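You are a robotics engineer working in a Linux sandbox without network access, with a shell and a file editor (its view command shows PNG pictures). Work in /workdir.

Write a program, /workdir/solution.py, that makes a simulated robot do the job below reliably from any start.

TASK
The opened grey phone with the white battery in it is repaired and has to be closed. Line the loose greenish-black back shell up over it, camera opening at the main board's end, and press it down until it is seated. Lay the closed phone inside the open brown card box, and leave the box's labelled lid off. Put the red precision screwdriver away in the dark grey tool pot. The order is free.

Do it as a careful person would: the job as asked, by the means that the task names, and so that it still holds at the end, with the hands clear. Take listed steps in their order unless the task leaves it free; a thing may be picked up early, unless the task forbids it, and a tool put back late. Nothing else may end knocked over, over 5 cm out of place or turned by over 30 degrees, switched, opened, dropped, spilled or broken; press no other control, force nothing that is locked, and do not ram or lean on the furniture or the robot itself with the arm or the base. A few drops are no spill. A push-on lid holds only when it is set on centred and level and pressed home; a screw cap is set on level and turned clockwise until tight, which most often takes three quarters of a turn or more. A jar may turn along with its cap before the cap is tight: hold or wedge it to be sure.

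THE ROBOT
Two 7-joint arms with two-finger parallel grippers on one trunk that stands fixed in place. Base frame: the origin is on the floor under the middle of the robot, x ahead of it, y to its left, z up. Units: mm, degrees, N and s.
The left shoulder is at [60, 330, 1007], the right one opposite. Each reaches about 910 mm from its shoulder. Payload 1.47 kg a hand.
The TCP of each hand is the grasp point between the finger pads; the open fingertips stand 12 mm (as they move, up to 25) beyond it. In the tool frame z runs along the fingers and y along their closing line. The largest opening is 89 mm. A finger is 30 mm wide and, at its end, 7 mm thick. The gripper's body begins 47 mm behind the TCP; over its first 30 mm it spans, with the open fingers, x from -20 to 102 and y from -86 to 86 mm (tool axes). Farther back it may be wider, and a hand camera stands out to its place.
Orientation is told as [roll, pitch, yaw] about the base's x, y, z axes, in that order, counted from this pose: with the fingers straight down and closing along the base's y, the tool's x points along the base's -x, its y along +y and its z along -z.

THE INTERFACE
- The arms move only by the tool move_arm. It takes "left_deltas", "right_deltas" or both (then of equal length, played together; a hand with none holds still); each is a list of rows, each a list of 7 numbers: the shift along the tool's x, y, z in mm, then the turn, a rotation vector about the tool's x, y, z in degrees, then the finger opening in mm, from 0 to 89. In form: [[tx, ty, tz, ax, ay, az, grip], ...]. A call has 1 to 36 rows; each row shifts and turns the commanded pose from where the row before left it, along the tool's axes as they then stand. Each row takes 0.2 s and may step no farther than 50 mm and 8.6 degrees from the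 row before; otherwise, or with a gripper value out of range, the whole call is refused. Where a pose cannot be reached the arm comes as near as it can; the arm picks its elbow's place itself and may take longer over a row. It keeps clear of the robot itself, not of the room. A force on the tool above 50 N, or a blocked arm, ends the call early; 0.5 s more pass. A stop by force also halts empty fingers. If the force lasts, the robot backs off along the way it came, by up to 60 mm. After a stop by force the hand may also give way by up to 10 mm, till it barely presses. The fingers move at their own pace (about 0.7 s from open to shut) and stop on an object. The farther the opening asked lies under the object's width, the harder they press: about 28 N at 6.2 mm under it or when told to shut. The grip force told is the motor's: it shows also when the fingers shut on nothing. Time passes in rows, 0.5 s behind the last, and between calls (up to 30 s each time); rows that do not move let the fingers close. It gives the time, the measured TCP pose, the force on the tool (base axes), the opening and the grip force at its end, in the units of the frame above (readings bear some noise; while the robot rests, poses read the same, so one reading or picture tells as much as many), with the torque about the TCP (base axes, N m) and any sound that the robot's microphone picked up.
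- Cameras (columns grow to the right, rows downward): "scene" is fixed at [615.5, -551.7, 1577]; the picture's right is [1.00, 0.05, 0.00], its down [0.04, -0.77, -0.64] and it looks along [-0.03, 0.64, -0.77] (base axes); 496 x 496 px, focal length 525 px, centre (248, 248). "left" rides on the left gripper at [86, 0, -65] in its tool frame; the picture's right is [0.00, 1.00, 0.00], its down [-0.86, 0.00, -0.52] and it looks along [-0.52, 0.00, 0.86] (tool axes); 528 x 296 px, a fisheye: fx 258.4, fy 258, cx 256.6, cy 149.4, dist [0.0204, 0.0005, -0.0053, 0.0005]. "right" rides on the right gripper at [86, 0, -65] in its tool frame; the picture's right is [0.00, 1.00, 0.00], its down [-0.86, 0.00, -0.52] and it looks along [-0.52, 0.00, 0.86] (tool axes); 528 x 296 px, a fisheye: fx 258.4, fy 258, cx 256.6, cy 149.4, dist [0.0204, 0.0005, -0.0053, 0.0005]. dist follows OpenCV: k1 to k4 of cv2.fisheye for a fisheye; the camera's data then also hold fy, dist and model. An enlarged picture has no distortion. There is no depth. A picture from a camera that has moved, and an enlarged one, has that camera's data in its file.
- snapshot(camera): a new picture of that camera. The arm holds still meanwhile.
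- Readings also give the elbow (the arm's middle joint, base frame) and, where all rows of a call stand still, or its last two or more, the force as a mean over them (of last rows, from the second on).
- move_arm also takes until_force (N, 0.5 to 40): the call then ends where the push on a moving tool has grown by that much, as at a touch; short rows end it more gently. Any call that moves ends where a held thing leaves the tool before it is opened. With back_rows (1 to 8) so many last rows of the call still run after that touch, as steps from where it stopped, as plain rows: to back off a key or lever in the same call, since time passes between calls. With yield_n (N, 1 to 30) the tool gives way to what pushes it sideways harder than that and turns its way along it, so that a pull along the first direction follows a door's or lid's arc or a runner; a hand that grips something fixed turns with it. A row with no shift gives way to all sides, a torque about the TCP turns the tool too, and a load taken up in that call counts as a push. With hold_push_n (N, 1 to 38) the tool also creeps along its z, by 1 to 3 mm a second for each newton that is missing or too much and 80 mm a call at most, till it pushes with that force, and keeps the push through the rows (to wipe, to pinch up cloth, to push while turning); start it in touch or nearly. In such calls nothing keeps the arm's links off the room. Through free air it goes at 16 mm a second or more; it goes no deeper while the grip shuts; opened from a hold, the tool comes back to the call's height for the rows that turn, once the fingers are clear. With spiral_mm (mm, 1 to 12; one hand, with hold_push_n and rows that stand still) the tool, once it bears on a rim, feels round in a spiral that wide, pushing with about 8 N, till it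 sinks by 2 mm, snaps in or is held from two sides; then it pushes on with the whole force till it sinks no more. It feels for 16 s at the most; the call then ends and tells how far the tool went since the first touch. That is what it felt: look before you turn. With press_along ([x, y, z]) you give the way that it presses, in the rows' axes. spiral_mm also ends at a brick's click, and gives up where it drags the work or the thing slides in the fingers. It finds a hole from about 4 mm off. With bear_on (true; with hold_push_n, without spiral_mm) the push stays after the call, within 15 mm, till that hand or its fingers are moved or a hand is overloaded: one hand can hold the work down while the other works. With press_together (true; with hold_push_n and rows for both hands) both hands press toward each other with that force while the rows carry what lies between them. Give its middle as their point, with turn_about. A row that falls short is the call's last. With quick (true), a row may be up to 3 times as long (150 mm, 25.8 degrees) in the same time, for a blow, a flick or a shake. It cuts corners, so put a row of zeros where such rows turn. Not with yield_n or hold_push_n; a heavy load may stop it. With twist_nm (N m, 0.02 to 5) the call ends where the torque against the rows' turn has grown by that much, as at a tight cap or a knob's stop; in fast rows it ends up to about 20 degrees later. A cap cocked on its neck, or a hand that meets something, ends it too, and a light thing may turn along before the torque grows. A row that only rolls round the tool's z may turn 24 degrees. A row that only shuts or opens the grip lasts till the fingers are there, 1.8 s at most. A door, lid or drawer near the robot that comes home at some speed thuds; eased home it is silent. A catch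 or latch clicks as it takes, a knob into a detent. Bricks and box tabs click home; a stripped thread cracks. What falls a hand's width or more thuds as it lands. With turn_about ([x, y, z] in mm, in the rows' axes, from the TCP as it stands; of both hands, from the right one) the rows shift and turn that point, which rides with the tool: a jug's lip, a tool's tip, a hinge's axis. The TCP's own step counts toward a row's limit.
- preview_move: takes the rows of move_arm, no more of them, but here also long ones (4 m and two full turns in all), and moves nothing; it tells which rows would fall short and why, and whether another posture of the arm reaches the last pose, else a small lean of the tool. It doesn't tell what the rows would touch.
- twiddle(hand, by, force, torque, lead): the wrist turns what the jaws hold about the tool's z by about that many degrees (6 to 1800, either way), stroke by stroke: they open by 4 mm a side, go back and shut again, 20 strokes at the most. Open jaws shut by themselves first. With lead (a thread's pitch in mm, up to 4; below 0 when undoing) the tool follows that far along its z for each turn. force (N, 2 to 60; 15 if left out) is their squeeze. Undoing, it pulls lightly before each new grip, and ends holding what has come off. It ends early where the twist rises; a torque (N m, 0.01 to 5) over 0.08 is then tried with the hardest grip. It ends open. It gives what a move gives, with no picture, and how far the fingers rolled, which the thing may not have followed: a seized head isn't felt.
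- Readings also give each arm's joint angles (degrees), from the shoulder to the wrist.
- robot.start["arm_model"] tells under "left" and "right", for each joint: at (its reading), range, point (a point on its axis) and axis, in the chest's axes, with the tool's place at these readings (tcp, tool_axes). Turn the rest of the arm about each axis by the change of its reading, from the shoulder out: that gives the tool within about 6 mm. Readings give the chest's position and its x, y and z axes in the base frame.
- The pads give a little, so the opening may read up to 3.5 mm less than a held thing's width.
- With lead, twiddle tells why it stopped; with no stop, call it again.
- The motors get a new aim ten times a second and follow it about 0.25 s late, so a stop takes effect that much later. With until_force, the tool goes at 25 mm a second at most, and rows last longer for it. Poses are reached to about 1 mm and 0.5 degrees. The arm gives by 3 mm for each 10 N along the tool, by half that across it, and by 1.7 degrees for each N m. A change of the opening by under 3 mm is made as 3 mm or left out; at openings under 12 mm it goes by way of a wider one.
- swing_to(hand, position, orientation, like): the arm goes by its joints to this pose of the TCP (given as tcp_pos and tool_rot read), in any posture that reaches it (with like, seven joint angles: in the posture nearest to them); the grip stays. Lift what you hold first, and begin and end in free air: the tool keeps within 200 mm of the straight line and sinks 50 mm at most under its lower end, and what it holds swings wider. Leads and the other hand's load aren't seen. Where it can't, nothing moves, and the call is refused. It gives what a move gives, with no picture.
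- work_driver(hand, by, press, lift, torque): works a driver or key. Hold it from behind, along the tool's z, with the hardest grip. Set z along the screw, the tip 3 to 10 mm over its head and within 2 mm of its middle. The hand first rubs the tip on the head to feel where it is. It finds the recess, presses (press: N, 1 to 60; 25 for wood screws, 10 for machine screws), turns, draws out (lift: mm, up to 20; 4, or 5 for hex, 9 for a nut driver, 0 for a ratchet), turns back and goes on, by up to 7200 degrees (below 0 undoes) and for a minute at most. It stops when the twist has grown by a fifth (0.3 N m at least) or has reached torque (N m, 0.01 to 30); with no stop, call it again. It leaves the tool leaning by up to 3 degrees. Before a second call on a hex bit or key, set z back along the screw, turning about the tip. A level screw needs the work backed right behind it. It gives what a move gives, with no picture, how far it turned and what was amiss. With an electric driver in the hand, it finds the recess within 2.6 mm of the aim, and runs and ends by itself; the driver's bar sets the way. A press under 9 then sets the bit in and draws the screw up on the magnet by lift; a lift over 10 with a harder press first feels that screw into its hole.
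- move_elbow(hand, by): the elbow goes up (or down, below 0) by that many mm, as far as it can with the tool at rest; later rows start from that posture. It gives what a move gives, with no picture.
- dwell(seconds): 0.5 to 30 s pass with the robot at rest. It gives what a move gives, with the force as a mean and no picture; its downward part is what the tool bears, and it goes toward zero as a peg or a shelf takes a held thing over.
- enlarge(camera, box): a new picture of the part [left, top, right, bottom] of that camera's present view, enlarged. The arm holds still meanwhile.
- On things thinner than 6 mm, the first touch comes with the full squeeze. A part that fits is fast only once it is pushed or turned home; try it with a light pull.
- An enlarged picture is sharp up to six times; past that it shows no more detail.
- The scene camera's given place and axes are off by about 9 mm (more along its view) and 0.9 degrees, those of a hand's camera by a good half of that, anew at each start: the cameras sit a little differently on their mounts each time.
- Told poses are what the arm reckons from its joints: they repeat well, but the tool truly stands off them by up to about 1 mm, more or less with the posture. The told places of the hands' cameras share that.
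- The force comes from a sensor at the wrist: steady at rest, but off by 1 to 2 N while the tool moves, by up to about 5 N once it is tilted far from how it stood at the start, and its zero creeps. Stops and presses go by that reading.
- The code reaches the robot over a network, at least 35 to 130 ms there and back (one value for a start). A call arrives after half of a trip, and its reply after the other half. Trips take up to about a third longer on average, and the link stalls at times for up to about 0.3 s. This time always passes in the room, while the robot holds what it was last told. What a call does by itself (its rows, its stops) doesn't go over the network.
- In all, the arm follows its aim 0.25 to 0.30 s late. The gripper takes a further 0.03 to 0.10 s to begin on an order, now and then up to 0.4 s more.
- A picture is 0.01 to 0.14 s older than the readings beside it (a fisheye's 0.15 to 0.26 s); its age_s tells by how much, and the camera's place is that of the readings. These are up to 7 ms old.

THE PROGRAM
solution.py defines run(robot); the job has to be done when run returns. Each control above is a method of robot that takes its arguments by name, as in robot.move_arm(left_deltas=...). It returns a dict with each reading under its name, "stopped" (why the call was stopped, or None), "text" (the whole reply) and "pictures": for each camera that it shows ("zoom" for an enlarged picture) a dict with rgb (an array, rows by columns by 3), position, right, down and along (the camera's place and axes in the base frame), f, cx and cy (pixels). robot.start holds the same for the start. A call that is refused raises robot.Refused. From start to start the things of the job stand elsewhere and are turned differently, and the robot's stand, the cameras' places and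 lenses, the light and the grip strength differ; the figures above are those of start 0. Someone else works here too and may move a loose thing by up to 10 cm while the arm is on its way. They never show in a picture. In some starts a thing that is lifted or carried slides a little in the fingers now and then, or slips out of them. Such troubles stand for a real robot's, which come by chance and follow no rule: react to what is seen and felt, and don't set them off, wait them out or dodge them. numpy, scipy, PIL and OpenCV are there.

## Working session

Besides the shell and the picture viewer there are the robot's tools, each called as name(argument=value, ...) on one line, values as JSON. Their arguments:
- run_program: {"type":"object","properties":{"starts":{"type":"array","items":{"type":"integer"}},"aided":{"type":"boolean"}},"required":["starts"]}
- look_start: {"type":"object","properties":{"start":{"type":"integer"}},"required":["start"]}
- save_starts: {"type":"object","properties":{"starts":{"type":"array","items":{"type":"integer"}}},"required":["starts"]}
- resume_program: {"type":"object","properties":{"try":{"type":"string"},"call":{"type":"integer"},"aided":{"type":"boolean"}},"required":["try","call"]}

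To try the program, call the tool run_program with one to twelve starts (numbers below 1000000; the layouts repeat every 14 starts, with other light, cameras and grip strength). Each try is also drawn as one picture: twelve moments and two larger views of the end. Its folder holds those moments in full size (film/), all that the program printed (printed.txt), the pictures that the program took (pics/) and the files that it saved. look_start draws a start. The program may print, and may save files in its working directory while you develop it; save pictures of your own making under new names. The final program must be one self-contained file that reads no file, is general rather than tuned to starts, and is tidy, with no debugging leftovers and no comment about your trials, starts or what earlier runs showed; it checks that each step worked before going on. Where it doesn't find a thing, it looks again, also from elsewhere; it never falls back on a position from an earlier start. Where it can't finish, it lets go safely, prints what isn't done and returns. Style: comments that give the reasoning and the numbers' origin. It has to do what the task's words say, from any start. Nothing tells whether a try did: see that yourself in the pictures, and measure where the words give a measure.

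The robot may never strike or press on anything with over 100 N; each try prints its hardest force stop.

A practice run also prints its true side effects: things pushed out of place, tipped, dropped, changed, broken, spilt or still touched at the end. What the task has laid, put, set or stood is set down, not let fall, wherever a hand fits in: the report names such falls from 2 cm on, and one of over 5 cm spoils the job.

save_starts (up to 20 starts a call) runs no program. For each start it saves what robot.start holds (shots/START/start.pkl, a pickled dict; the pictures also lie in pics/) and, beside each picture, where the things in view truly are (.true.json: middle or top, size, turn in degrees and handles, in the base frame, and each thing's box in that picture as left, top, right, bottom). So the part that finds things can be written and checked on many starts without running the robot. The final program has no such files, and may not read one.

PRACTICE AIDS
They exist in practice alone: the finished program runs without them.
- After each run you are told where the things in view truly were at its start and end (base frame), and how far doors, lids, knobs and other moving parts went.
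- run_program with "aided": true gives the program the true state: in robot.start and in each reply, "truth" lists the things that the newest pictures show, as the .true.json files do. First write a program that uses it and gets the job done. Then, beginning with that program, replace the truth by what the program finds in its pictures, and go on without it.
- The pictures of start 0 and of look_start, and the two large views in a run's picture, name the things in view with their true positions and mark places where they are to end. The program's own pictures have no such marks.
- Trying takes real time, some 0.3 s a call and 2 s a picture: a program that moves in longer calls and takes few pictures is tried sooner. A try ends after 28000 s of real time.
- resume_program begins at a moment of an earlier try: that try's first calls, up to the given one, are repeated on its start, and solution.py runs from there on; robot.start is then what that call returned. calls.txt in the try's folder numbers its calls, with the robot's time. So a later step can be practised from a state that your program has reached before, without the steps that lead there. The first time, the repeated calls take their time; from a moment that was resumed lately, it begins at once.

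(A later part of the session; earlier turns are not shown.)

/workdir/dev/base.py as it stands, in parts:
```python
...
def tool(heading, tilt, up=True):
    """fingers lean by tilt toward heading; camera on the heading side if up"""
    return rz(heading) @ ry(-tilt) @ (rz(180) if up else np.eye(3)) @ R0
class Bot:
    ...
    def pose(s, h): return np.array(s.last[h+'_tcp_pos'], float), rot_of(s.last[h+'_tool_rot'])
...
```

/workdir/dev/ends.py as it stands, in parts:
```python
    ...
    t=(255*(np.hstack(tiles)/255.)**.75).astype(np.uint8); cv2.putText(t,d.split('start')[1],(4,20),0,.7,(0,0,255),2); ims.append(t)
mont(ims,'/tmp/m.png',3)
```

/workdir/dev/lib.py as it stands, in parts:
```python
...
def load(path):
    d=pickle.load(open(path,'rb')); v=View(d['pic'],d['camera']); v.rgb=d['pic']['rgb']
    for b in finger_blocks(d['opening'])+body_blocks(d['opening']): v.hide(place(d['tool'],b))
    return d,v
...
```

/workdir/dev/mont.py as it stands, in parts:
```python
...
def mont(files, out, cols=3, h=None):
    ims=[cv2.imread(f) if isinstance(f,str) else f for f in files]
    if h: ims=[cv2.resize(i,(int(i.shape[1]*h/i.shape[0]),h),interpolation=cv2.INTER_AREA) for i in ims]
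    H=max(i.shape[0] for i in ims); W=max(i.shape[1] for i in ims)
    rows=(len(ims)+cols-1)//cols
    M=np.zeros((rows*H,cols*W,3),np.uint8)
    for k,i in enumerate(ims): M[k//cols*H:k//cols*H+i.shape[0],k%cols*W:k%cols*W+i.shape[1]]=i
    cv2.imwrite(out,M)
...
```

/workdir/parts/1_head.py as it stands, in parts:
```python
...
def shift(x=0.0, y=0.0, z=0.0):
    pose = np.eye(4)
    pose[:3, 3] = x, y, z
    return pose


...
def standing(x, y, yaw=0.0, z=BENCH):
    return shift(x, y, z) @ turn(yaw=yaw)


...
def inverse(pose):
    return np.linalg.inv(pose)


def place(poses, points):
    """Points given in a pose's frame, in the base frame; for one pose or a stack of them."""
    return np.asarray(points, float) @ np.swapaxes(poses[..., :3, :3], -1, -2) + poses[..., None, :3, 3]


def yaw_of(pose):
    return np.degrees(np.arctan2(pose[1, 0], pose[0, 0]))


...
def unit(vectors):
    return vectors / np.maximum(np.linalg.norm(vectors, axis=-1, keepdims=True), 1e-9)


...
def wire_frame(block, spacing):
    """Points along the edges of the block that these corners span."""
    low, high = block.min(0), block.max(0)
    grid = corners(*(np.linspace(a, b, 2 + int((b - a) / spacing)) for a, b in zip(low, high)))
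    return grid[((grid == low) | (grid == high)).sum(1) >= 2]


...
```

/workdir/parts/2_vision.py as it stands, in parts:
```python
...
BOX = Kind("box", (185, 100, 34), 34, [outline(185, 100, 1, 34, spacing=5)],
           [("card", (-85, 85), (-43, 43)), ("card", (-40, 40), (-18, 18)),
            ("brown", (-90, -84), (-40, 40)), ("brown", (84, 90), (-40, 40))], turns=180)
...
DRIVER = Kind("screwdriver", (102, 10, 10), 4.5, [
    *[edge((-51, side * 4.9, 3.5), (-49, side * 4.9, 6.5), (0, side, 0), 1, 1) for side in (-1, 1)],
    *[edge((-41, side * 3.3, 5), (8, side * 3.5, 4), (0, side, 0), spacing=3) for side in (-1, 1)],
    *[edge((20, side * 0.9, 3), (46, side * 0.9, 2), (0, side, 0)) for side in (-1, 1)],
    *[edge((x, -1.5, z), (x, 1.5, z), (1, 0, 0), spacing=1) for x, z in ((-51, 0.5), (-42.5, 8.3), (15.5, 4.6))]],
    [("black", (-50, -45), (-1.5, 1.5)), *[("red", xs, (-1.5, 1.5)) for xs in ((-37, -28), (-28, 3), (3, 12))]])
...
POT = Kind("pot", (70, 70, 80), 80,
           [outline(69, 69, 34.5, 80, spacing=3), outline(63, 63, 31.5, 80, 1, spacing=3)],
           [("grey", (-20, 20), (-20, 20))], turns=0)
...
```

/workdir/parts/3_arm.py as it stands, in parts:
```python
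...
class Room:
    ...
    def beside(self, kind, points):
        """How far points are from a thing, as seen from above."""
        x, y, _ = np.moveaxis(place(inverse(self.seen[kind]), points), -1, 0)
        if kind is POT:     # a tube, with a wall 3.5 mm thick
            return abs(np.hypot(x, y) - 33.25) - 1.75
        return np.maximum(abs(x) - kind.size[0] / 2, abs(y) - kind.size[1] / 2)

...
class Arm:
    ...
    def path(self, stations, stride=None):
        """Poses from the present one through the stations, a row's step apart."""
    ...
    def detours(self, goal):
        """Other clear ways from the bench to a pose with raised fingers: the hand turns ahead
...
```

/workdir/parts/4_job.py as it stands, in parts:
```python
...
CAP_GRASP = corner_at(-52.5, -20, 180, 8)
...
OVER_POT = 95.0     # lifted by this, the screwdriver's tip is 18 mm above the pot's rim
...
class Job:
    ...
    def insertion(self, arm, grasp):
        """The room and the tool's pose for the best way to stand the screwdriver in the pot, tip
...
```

View /tmp/m2.png

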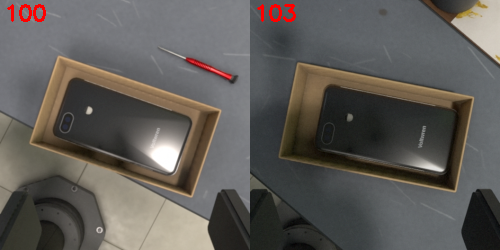

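run_program(starts=[112,113,5210,17333,28046,40917,63058,88124,131313,274650,512007,903001])

```text
start 112: the program ran to its end; ended at 315 s after 141 calls; force stops 0; side effects: none; picture: runs/026_start112/film.png
truly, at the start (base frame, mm): opened grey phone middle [765.0, -129.0, 753.0], turned -90.0 degrees; brown card job box top [511.0, 153.0, 752.0], turned 84.0 degrees; red precision screwdriver middle [594.0, -171.0, 754.0], turned 0.0 degrees; grey tool pot middle [874.0, 151.0, 790.0], turned 39.0 degrees; brown card job box middle [511.0, 153.0, 767.0], turned 84.0 degrees; black back shell middle [640.0, -270.0, 754.0], turned -90.0 degrees; blue bottle cap middle [788.0, 279.0, 1061.0], turned -50.0 degrees
truly, at the end (base frame, mm): opened grey phone middle [511.0, 156.0, 757.0], turned -6.0 degrees; brown card job box top [511.0, 153.0, 752.0], turned 84.0 degrees; red precision screwdriver middle [872.0, 143.0, 796.0], turned -85.0 degrees; grey tool pot middle [874.0, 151.0, 790.0], turned 39.0 degrees; brown card job box lid middle [580.0, 400.0, 758.0], turned -90.0 degrees; blue bottle cap middle [788.0, 279.0, 1061.0], turned -50.0 degrees; black main board middle [516.0, 206.0, 759.0], turned -6.0 degrees
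truly, parts that move: grey phone power key slides from 0 (shut) to 1 (open) mm: -0 at the start, -0 to -0 on the way, -0 at the end; black phone power key slides from 0 (shut) to 1 (open) mm: -0 at the start, -0 to -0 on the way, -0 at the end; clear swing hood turns from 0 (shut) to 72 (open) degrees: -0 at the start, -0 to -0 on the way, -0 at the end; watch bracelet end turns from 0 (shut) to 100 (open) degrees: -0 at the start, -0 to -0 on the way, -0 at the end
Done: close the phone.
Done: lay the closed phone in the box.
Trouble (put the screwdriver in the pot): the screwdriver has left the fingers.
Done: put the screwdriver in the pot.

start 113: the program ran to its end; ended at 263 s after 120 calls; force stops 0; side effects: none; picture: runs/026_start113/film.png
truly, at the start (base frame, mm): opened grey phone middle [815.0, -29.0, 753.0], turned -90.0 degrees; brown card job box top [671.0, 194.0, 752.0], turned 76.0 degrees; red precision screwdriver middle [644.0, -71.0, 754.0], turned 0.0 degrees; grey tool pot middle [845.0, 226.0, 790.0], turned -53.0 degrees
truly, at the end (base frame, mm): opened grey phone middle [670.0, 193.0, 757.0], turned -15.0 degrees; brown card job box top [671.0, 193.0, 752.0], turned 76.0 degrees; red precision screwdriver middle [848.0, 229.0, 796.0], turned -103.0 degrees; grey tool pot middle [845.0, 226.0, 790.0], turned -53.0 degrees; brown card job box lid middle [630.0, 500.0, 758.0], turned -90.0 degrees; blue bottle cap middle [838.0, 379.0, 1061.0], turned -50.0 degrees
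truly, parts that move: grey phone power key slides from 0 (shut) to 1 (open) mm: -0 at the start, -0 to -0 on the way, -0 at the end; black phone power key slides from 0 (shut) to 1 (open) mm: -0 at the start, -0 to -0 on the way, -0 at the end; clear swing hood turns from 0 (shut) to 72 (open) degrees: -0 at the start, -0 to -0 on the way, -0 at the end
Done: close the phone.
Done: lay the closed phone in the box.
Done: put the screwdriver in the pot.

start 5210: the program ran to its end; ended at 963 s after 286 calls; force stops 0; side effects: none; picture: runs/026_start5210/film.png
truly, at the start (base frame, mm): opened grey phone middle [815.0, -79.0, 753.0], turned -90.0 degrees; brown card job box top [534.0, -79.0, 752.0], turned -81.0 degrees; red precision screwdriver middle [644.0, -121.0, 754.0], turned 0.0 degrees; grey tool pot middle [853.0, 157.0, 790.0], turned -126.0 degrees; brown card job box middle [534.0, -79.0, 767.0], turned -81.0 degrees
truly, at the end (base frame, mm): opened grey phone middle [533.0, -77.0, 757.0], turned 9.0 degrees; brown card job box top [533.0, -80.0, 752.0], turned -81.0 degrees; red precision screwdriver middle [846.0, 146.0, 799.0], turned -97.0 degrees; grey tool pot middle [855.0, 156.0, 790.0], turned -125.0 degrees; brown card job box lid middle [630.0, 450.0, 758.0], turned -90.0 degrees; blue bottle cap middle [838.0, 329.0, 1061.0], turned -50.0 degrees
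truly, parts that move: grey phone power key slides from 0 (shut) to 1 (open) mm: -0 at the start, -0 to -0 on the way, -0 at the end; black phone power key slides from 0 (shut) to 1 (open) mm: -0 at the start, -0 to -0 on the way, -0 at the end; clear swing hood turns from 0 (shut) to 72 (open) degrees: -0 at the start, -0 to -0 on the way, -0 at the end
Done: close the phone.
Done: lay the closed phone in the box.
Trouble (put the screwdriver in the pot): the screwdriver has left the fingers.
Trouble (put the screwdriver in the pot): can't find the screwdriver.
Trouble (put the screwdriver in the pot): can't find the screwdriver.
Trouble (put the screwdriver in the pot): can't find the screwdriver.
Trouble (put the screwdriver in the pot): can't find the screwdriver.
Trouble (put the screwdriver in the pot): can't find the screwdriver.
Trouble (put the screwdriver in the pot): can't find the screwdriver.
Trouble (put the screwdriver in the pot): can't find the screwdriver.
Trouble (put the screwdriver in the pot): can't find the screwdriver.
Trouble (put the screwdriver in the pot): can't find the screwdriver.
Not done, or not seen to be done: put the screwdriver in the pot.

start 17333: the program ran to its end; ended at 267 s after 125 calls; force stops 0; side effects: none; picture: runs/026_start17333/film.png
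truly, at the start (base frame, mm): opened grey phone middle [815.0, -29.0, 753.0], turned -90.0 degrees; brown card job box top [671.0, 194.0, 752.0], turned 76.0 degrees; red precision screwdriver middle [644.0, -71.0, 754.0], turned 0.0 degrees; grey tool pot middle [845.0, 226.0, 790.0], turned -53.0 degrees
truly, at the end (base frame, mm): opened grey phone middle [672.0, 193.0, 757.0], turned -14.0 degrees; brown card job box top [671.0, 193.0, 752.0], turned 76.0 degrees; red precision screwdriver middle [847.0, 230.0, 796.0], turned -159.0 degrees; grey tool pot middle [845.0, 226.0, 790.0], turned -53.0 degrees; brown card job box lid middle [630.0, 500.0, 758.0], turned -90.0 degrees; blue bottle cap middle [838.0, 379.0, 1061.0], turned -50.0 degrees
truly, parts that move: grey phone power key slides from 0 (shut) to 1 (open) mm: -0 at the start, -0 to -0 on the way, -0 at the end; black phone power key slides from 0 (shut) to 1 (open) mm: -0 at the start, -0 to -0 on the way, -0 at the end; clear swing hood turns from 0 (shut) to 72 (open) degrees: -0 at the start, -0 to -0 on the way, -0 at the end
Done: close the phone.
Done: lay the closed phone in the box.
Done: put the screwdriver in the pot.

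start 28046: the program ran to its end; ended at 214 s after 103 calls; force stops 0; side effects: none; picture: runs/026_start28046/film.png
truly, at the start (base frame, mm): opened grey phone middle [765.0, -129.0, 753.0], turned -90.0 degrees; brown card job box top [514.0, 94.0, 752.0], turned 84.0 degrees; red precision screwdriver middle [594.0, -171.0, 754.0], turned 0.0 degrees; grey tool pot middle [762.0, 96.0, 790.0], turned 156.0 degrees; brown card job box middle [514.0, 94.0, 767.0], turned 84.0 degrees; black back shell middle [640.0, -270.0, 754.0], turned -90.0 degrees; blue bottle cap middle [788.0, 279.0, 1061.0], turned -50.0 degrees
truly, at the end (base frame, mm): opened grey phone middle [514.0, 96.0, 757.0], turned -7.0 degrees; brown card job box top [514.0, 94.0, 752.0], turned 83.0 degrees; red precision screwdriver middle [766.0, 90.0, 796.0], turned -123.0 degrees; grey tool pot middle [762.0, 96.0, 790.0], turned 156.0 degrees; brown card job box lid middle [580.0, 400.0, 758.0], turned -90.0 degrees; blue bottle cap middle [788.0, 279.0, 1061.0], turned -50.0 degrees
truly, parts that move: grey phone power key slides from 0 (shut) to 1 (open) mm: -0 at the start, -0 to -0 on the way, -0 at the end; black phone power key slides from 0 (shut) to 1 (open) mm: -0 at the start, -0 to -0 on the way, -0 at the end; clear swing hood turns from 0 (shut) to 72 (open) degrees: -0 at the start, -0 to -0 on the way, -0 at the end
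Done: close the phone.
Done: lay the closed phone in the box.
Done: put the screwdriver in the pot.

start 40917: the program ran to its end; ended at 255 s after 120 calls; force stops 0; side effects: none; picture: runs/026_start40917/film.png
truly, at the start (base frame, mm): opened grey phone middle [815.0, -79.0, 753.0], turned -90.0 degrees; brown card job box top [685.0, 171.0, 752.0], turned 78.0 degrees; red precision screwdriver middle [644.0, -121.0, 754.0], turned 0.0 degrees; grey tool pot middle [918.0, 175.0, 790.0], turned -92.0 degrees
truly, at the end (base frame, mm): opened grey phone middle [685.0, 174.0, 757.0], turned -13.0 degrees; brown card job box top [685.0, 169.0, 752.0], turned 78.0 degrees; red precision screwdriver middle [921.0, 175.0, 796.0], turned 17.0 degrees; grey tool pot middle [919.0, 174.0, 790.0], turned -92.0 degrees; brown card job box lid middle [630.0, 450.0, 758.0], turned -90.0 degrees; blue bottle cap middle [838.0, 329.0, 1061.0], turned -50.0 degrees
truly, parts that move: grey phone power key slides from 0 (shut) to 1 (open) mm: -0 at the start, -0 to -0 on the way, -0 at the end; black phone power key slides from 0 (shut) to 1 (open) mm: -0 at the start, -0 to -0 on the way, -0 at the end; watch bracelet end turns from 0 (shut) to 100 (open) degrees: -0 at the start, -0 to -0 on the way, -0 at the end; clear swing hood turns from 0 (shut) to 72 (open) degrees: -0 at the start, -0 to -0 on the way, -0 at the end
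Done: close the phone.
Done: lay the closed phone in the box.
Done: put the screwdriver in the pot.

start 63058: the program ran to its end; ended at 259 s after 124 calls; force stops 0; side effects: none; picture: runs/026_start63058/film.png
truly, at the start (base frame, mm): opened grey phone middle [815.0, -79.0, 753.0], turned -90.0 degrees; brown card job box top [534.0, -79.0, 752.0], turned -81.0 degrees; red precision screwdriver middle [644.0, -121.0, 754.0], turned 0.0 degrees; grey tool pot middle [853.0, 157.0, 790.0], turned -126.0 degrees; brown card job box middle [534.0, -79.0, 767.0], turned -81.0 degrees; black back shell middle [690.0, -220.0, 754.0], turned -90.0 degrees
truly, at the end (base frame, mm): opened grey phone middle [533.0, -77.0, 757.0], turned 7.0 degrees; brown card job box top [535.0, -80.0, 752.0], turned -81.0 degrees; red precision screwdriver middle [852.0, 150.0, 796.0], turned -139.0 degrees; grey tool pot middle [853.0, 157.0, 790.0], turned -126.0 degrees; brown card job box lid middle [630.0, 450.0, 758.0], turned -90.0 degrees; blue bottle cap middle [838.0, 329.0, 1061.0], turned -50.0 degrees
truly, parts that move: grey phone power key slides from 0 (shut) to 1 (open) mm: -0 at the start, -0 to -0 on the way, -0 at the end; black phone power key slides from 0 (shut) to 1 (open) mm: -0 at the start, -0 to -0 on the way, -0 at the end; clear swing hood turns from 0 (shut) to 72 (open) degrees: -0 at the start, -0 to -0 on the way, -0 at the end
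Done: close the phone.
Done: lay the closed phone in the box.
Done: put the screwdriver in the pot.

start 88124: the program ran to its end; ended at 402 s after 172 calls; force stops 0; side effects: none; picture: runs/026_start88124/film.png
truly, at the start (base frame, mm): opened grey phone middle [765.0, -79.0, 753.0], turned -90.0 degrees; brown card job box top [548.0, 266.0, 752.0], turned 1.0 degrees; red precision screwdriver middle [594.0, -121.0, 754.0], turned 0.0 degrees; grey tool pot middle [905.0, 324.0, 790.0], turned -13.0 degrees; brown card job box middle [548.0, 266.0, 767.0], turned 1.0 degrees; blue bottle cap middle [788.0, 329.0, 1061.0], turned -50.0 degrees; large water bottle middle [788.0, 329.0, 907.0], turned -50.0 degrees; brown card job box lid middle [580.0, 450.0, 758.0], turned -90.0 degrees
truly, at the end (base frame, mm): opened grey phone middle [551.0, 267.0, 757.0], turned -88.0 degrees; brown card job box top [548.0, 268.0, 752.0], turned 0.0 degrees; red precision screwdriver middle [812.0, 58.0, 754.0], turned -147.0 degrees; grey tool pot middle [905.0, 324.0, 790.0], turned -13.0 degrees; brown card job box lid middle [580.0, 450.0, 758.0], turned -90.0 degrees; blue bottle cap middle [788.0, 329.0, 1061.0], turned -50.0 degrees; loudspeaker module middle [488.0, 246.0, 758.0], turned -88.0 degrees; white phone battery middle [538.0, 266.0, 759.0], turned -88.0 degrees; black back shell middle [551.0, 267.0, 759.0], turned -88.0 degrees; brown card job box middle [548.0, 268.0, 767.0], turned 0.0 degrees; black main board middle [601.0, 268.0, 759.0], turned -88.0 degrees; large water bottle middle [788.0, 329.0, 907.0], turned -50.0 degrees
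truly, parts that move: grey phone power key slides from 0 (shut) to 1 (open) mm: -0 at the start, -0 to -0 on the way, -0 at the end; black phone power key slides from 0 (shut) to 1 (open) mm: -0 at the start, -0 to -0 on the way, -0 at the end; watch bracelet end turns from 0 (shut) to 100 (open) degrees: -0 at the start, -0 to -0 on the way, -0 at the end; clear swing hood turns from 0 (shut) to 72 (open) degrees: -0 at the start, -0 to -0 on the way, -0 at the end
Done: close the phone.
Done: lay the closed phone in the box.
Trouble (put the screwdriver in the pot): the screwdriver has left the fingers.
Trouble (put the screwdriver in the pot): no hand can move the screwdriver to where it can be taken.
Trouble (put the screwdriver in the pot): no hand can move the screwdriver to where it can be taken.
Trouble (put the screwdriver in the pot): no hand can move the screwdriver to where it can be taken.
Trouble (put the screwdriver in the pot): no hand can move the screwdriver to where it can be taken.
Trouble (put the screwdriver in the pot): no hand can move the screwdriver to where it can be taken.
Trouble (put the screwdriver in the pot): no hand can move the screwdriver to where it can be taken.
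Trouble (put the screwdriver in the pot): no hand can move the screwdriver to where it can be taken.
Trouble (put the screwdriver in the pot): no hand can move the screwdriver to where it can be taken.
Trouble (put the screwdriver in the pot): no hand can move the screwdriver to where it can be taken.
Not done, or not seen to be done: put the screwdriver in the pot.

start 131313: the program ran to its end; ended at 284 s after 144 calls; force stops 0; side effects: none; picture: runs/026_start131313/film.png
truly, at the start (base frame, mm): opened grey phone middle [765.0, -129.0, 753.0], turned -90.0 degrees; brown card job box top [555.0, 185.0, 752.0], turned -96.0 degrees; red precision screwdriver middle [594.0, -171.0, 754.0], turned 0.0 degrees; grey tool pot middle [822.0, 124.0, 790.0], turned 20.0 degrees; brown card job box middle [555.0, 185.0, 767.0], turned -96.0 degrees; blue bottle cap middle [788.0, 279.0, 1061.0], turned -50.0 degrees
truly, at the end (base frame, mm): opened grey phone middle [556.0, 188.0, 757.0], turned -6.0 degrees; brown card job box top [555.0, 184.0, 752.0], turned -96.0 degrees; red precision screwdriver middle [825.0, 124.0, 796.0], turned 80.0 degrees; grey tool pot middle [823.0, 125.0, 790.0], turned 20.0 degrees; brown card job box lid middle [580.0, 400.0, 758.0], turned -90.0 degrees; blue bottle cap middle [788.0, 279.0, 1061.0], turned -50.0 degrees; black back shell middle [556.0, 188.0, 759.0], turned -6.0 degrees
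truly, parts that move: grey phone power key slides from 0 (shut) to 1 (open) mm: -0 at the start, -0 to -0 on the way, -0 at the end; black phone power key slides from 0 (shut) to 1 (open) mm: -0 at the start, -0 to -0 on the way, -0 at the end; clear swing hood turns from 0 (shut) to 72 (open) degrees: -0 at the start, -0 to -0 on the way, -0 at the end
Trouble (close the phone): the back shell has left the fingers.
Done: close the phone.
Trouble (lay the closed phone in the box): the closed phone has left the fingers.
Done: lay the closed phone in the box.
Done: put the screwdriver in the pot.

start 274650: the program ran to its end; ended at 241 s after 110 calls; force stops 0; side effects: none; picture: runs/026_start274650/film.png
truly, at the start (base frame, mm): opened grey phone middle [715.0, -79.0, 753.0], turned -90.0 degrees; brown card job box top [495.0, 34.0, 752.0], turned 17.0 degrees; red precision screwdriver middle [544.0, -121.0, 754.0], turned 0.0 degrees; grey tool pot middle [697.0, 138.0, 790.0], turned -108.0 degrees; brown card job box middle [495.0, 34.0, 767.0], turned 17.0 degrees; blue bottle cap middle [738.0, 329.0, 1061.0], turned -50.0 degrees
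truly, at the end (base frame, mm): opened grey phone middle [496.0, 33.0, 757.0], turned -73.0 degrees; brown card job box top [494.0, 34.0, 752.0], turned 17.0 degrees; red precision screwdriver middle [694.0, 144.0, 796.0], turned -166.0 degrees; grey tool pot middle [698.0, 138.0, 790.0], turned -108.0 degrees; blue bottle cap middle [738.0, 329.0, 1061.0], turned -50.0 degrees; brown card job box lid middle [530.0, 450.0, 758.0], turned -90.0 degrees; large water bottle middle [738.0, 329.0, 907.0], turned -50.0 degrees
truly, parts that move: clear swing hood turns from 0 (shut) to 72 (open) degrees: -0 at the start, -0 to -0 on the way, -0 at the end; watch bracelet end turns from 0 (shut) to 100 (open) degrees: -0 at the start, -0 to -0 on the way, -0 at the end; grey phone power key slides from 0 (shut) to 1 (open) mm: -0 at the start, -0 to -0 on the way, -0 at the end; black phone power key slides from 0 (shut) to 1 (open) mm: -0 at the start, -0 to -0 on the way, -0 at the end
Done: close the phone.
Done: lay the closed phone in the box.
Done: put the screwdriver in the pot.

start 512007: the program ran to its end; ended at 333 s after 140 calls; force stops 0; side effects: none; picture: runs/026_start512007/film.png
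truly, at the start (base frame, mm): opened grey phone middle [765.0, -79.0, 753.0], turned -90.0 degrees; brown card job box top [484.0, 141.0, 752.0], turned -94.0 degrees; red precision screwdriver middle [594.0, -121.0, 754.0], turned 0.0 degrees; grey tool pot middle [767.0, 216.0, 790.0], turned -171.0 degrees; brown card job box middle [484.0, 141.0, 767.0], turned -94.0 degrees
truly, at the end (base frame, mm): opened grey phone middle [486.0, 143.0, 757.0], turned -4.0 degrees; brown card job box top [485.0, 140.0, 752.0], turned -93.0 degrees; red precision screwdriver middle [767.0, 223.0, 796.0], turned -153.0 degrees; grey tool pot middle [767.0, 216.0, 790.0], turned -171.0 degrees; brown card job box lid middle [580.0, 450.0, 758.0], turned -90.0 degrees; blue bottle cap middle [788.0, 329.0, 1061.0], turned -50.0 degrees; black main board middle [490.0, 193.0, 759.0], turned -4.0 degrees; large water bottle middle [788.0, 329.0, 907.0], turned -50.0 degrees
truly, parts that move: grey phone power key slides from 0 (shut) to 1 (open) mm: -0 at the start, -0 to -0 on the way, -0 at the end; black phone power key slides from 0 (shut) to 1 (open) mm: -0 at the start, -0 to -0 on the way, -0 at the end; clear swing hood turns from 0 (shut) to 72 (open) degrees: -0 at the start, -0 to -0 on the way, -0 at the end
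Done: close the phone.
Done: lay the closed phone in the box.
Trouble (put the screwdriver in the pot): the screwdriver has left the fingers.
Trouble (put the screwdriver in the pot): the screwdriver has left the fingers.
Done: put the screwdriver in the pot.

start 903001: the program ran to its end; ended at 259 s after 120 calls; force stops 0; side effects: none; picture: runs/026_start903001/film.png
truly, at the start (base frame, mm): opened grey phone middle [815.0, -29.0, 753.0], turned -90.0 degrees; brown card job box top [671.0, 194.0, 752.0], turned 76.0 degrees; red precision screwdriver middle [644.0, -71.0, 754.0], turned 0.0 degrees; grey tool pot middle [845.0, 226.0, 790.0], turned -53.0 degrees; black back shell middle [690.0, -170.0, 754.0], turned -90.0 degrees; brown card job box middle [671.0, 194.0, 767.0], turned 76.0 degrees
truly, at the end (base frame, mm): opened grey phone middle [671.0, 193.0, 757.0], turned -15.0 degrees; brown card job box top [671.0, 193.0, 752.0], turned 76.0 degrees; red precision screwdriver middle [847.0, 231.0, 796.0], turned -118.0 degrees; grey tool pot middle [845.0, 226.0, 790.0], turned -53.0 degrees; brown card job box lid middle [630.0, 500.0, 758.0], turned -90.0 degrees; blue bottle cap middle [838.0, 379.0, 1061.0], turned -50.0 degrees
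truly, parts that move: grey phone power key slides from 0 (shut) to 1 (open) mm: -0 at the start, -0 to -0 on the way, -0 at the end; black phone power key slides from 0 (shut) to 1 (open) mm: -0 at the start, -0 to -0 on the way, -0 at the end
Done: close the phone.
Done: lay the closed phone in the box.
Done: put the screwdriver in the pot.
```

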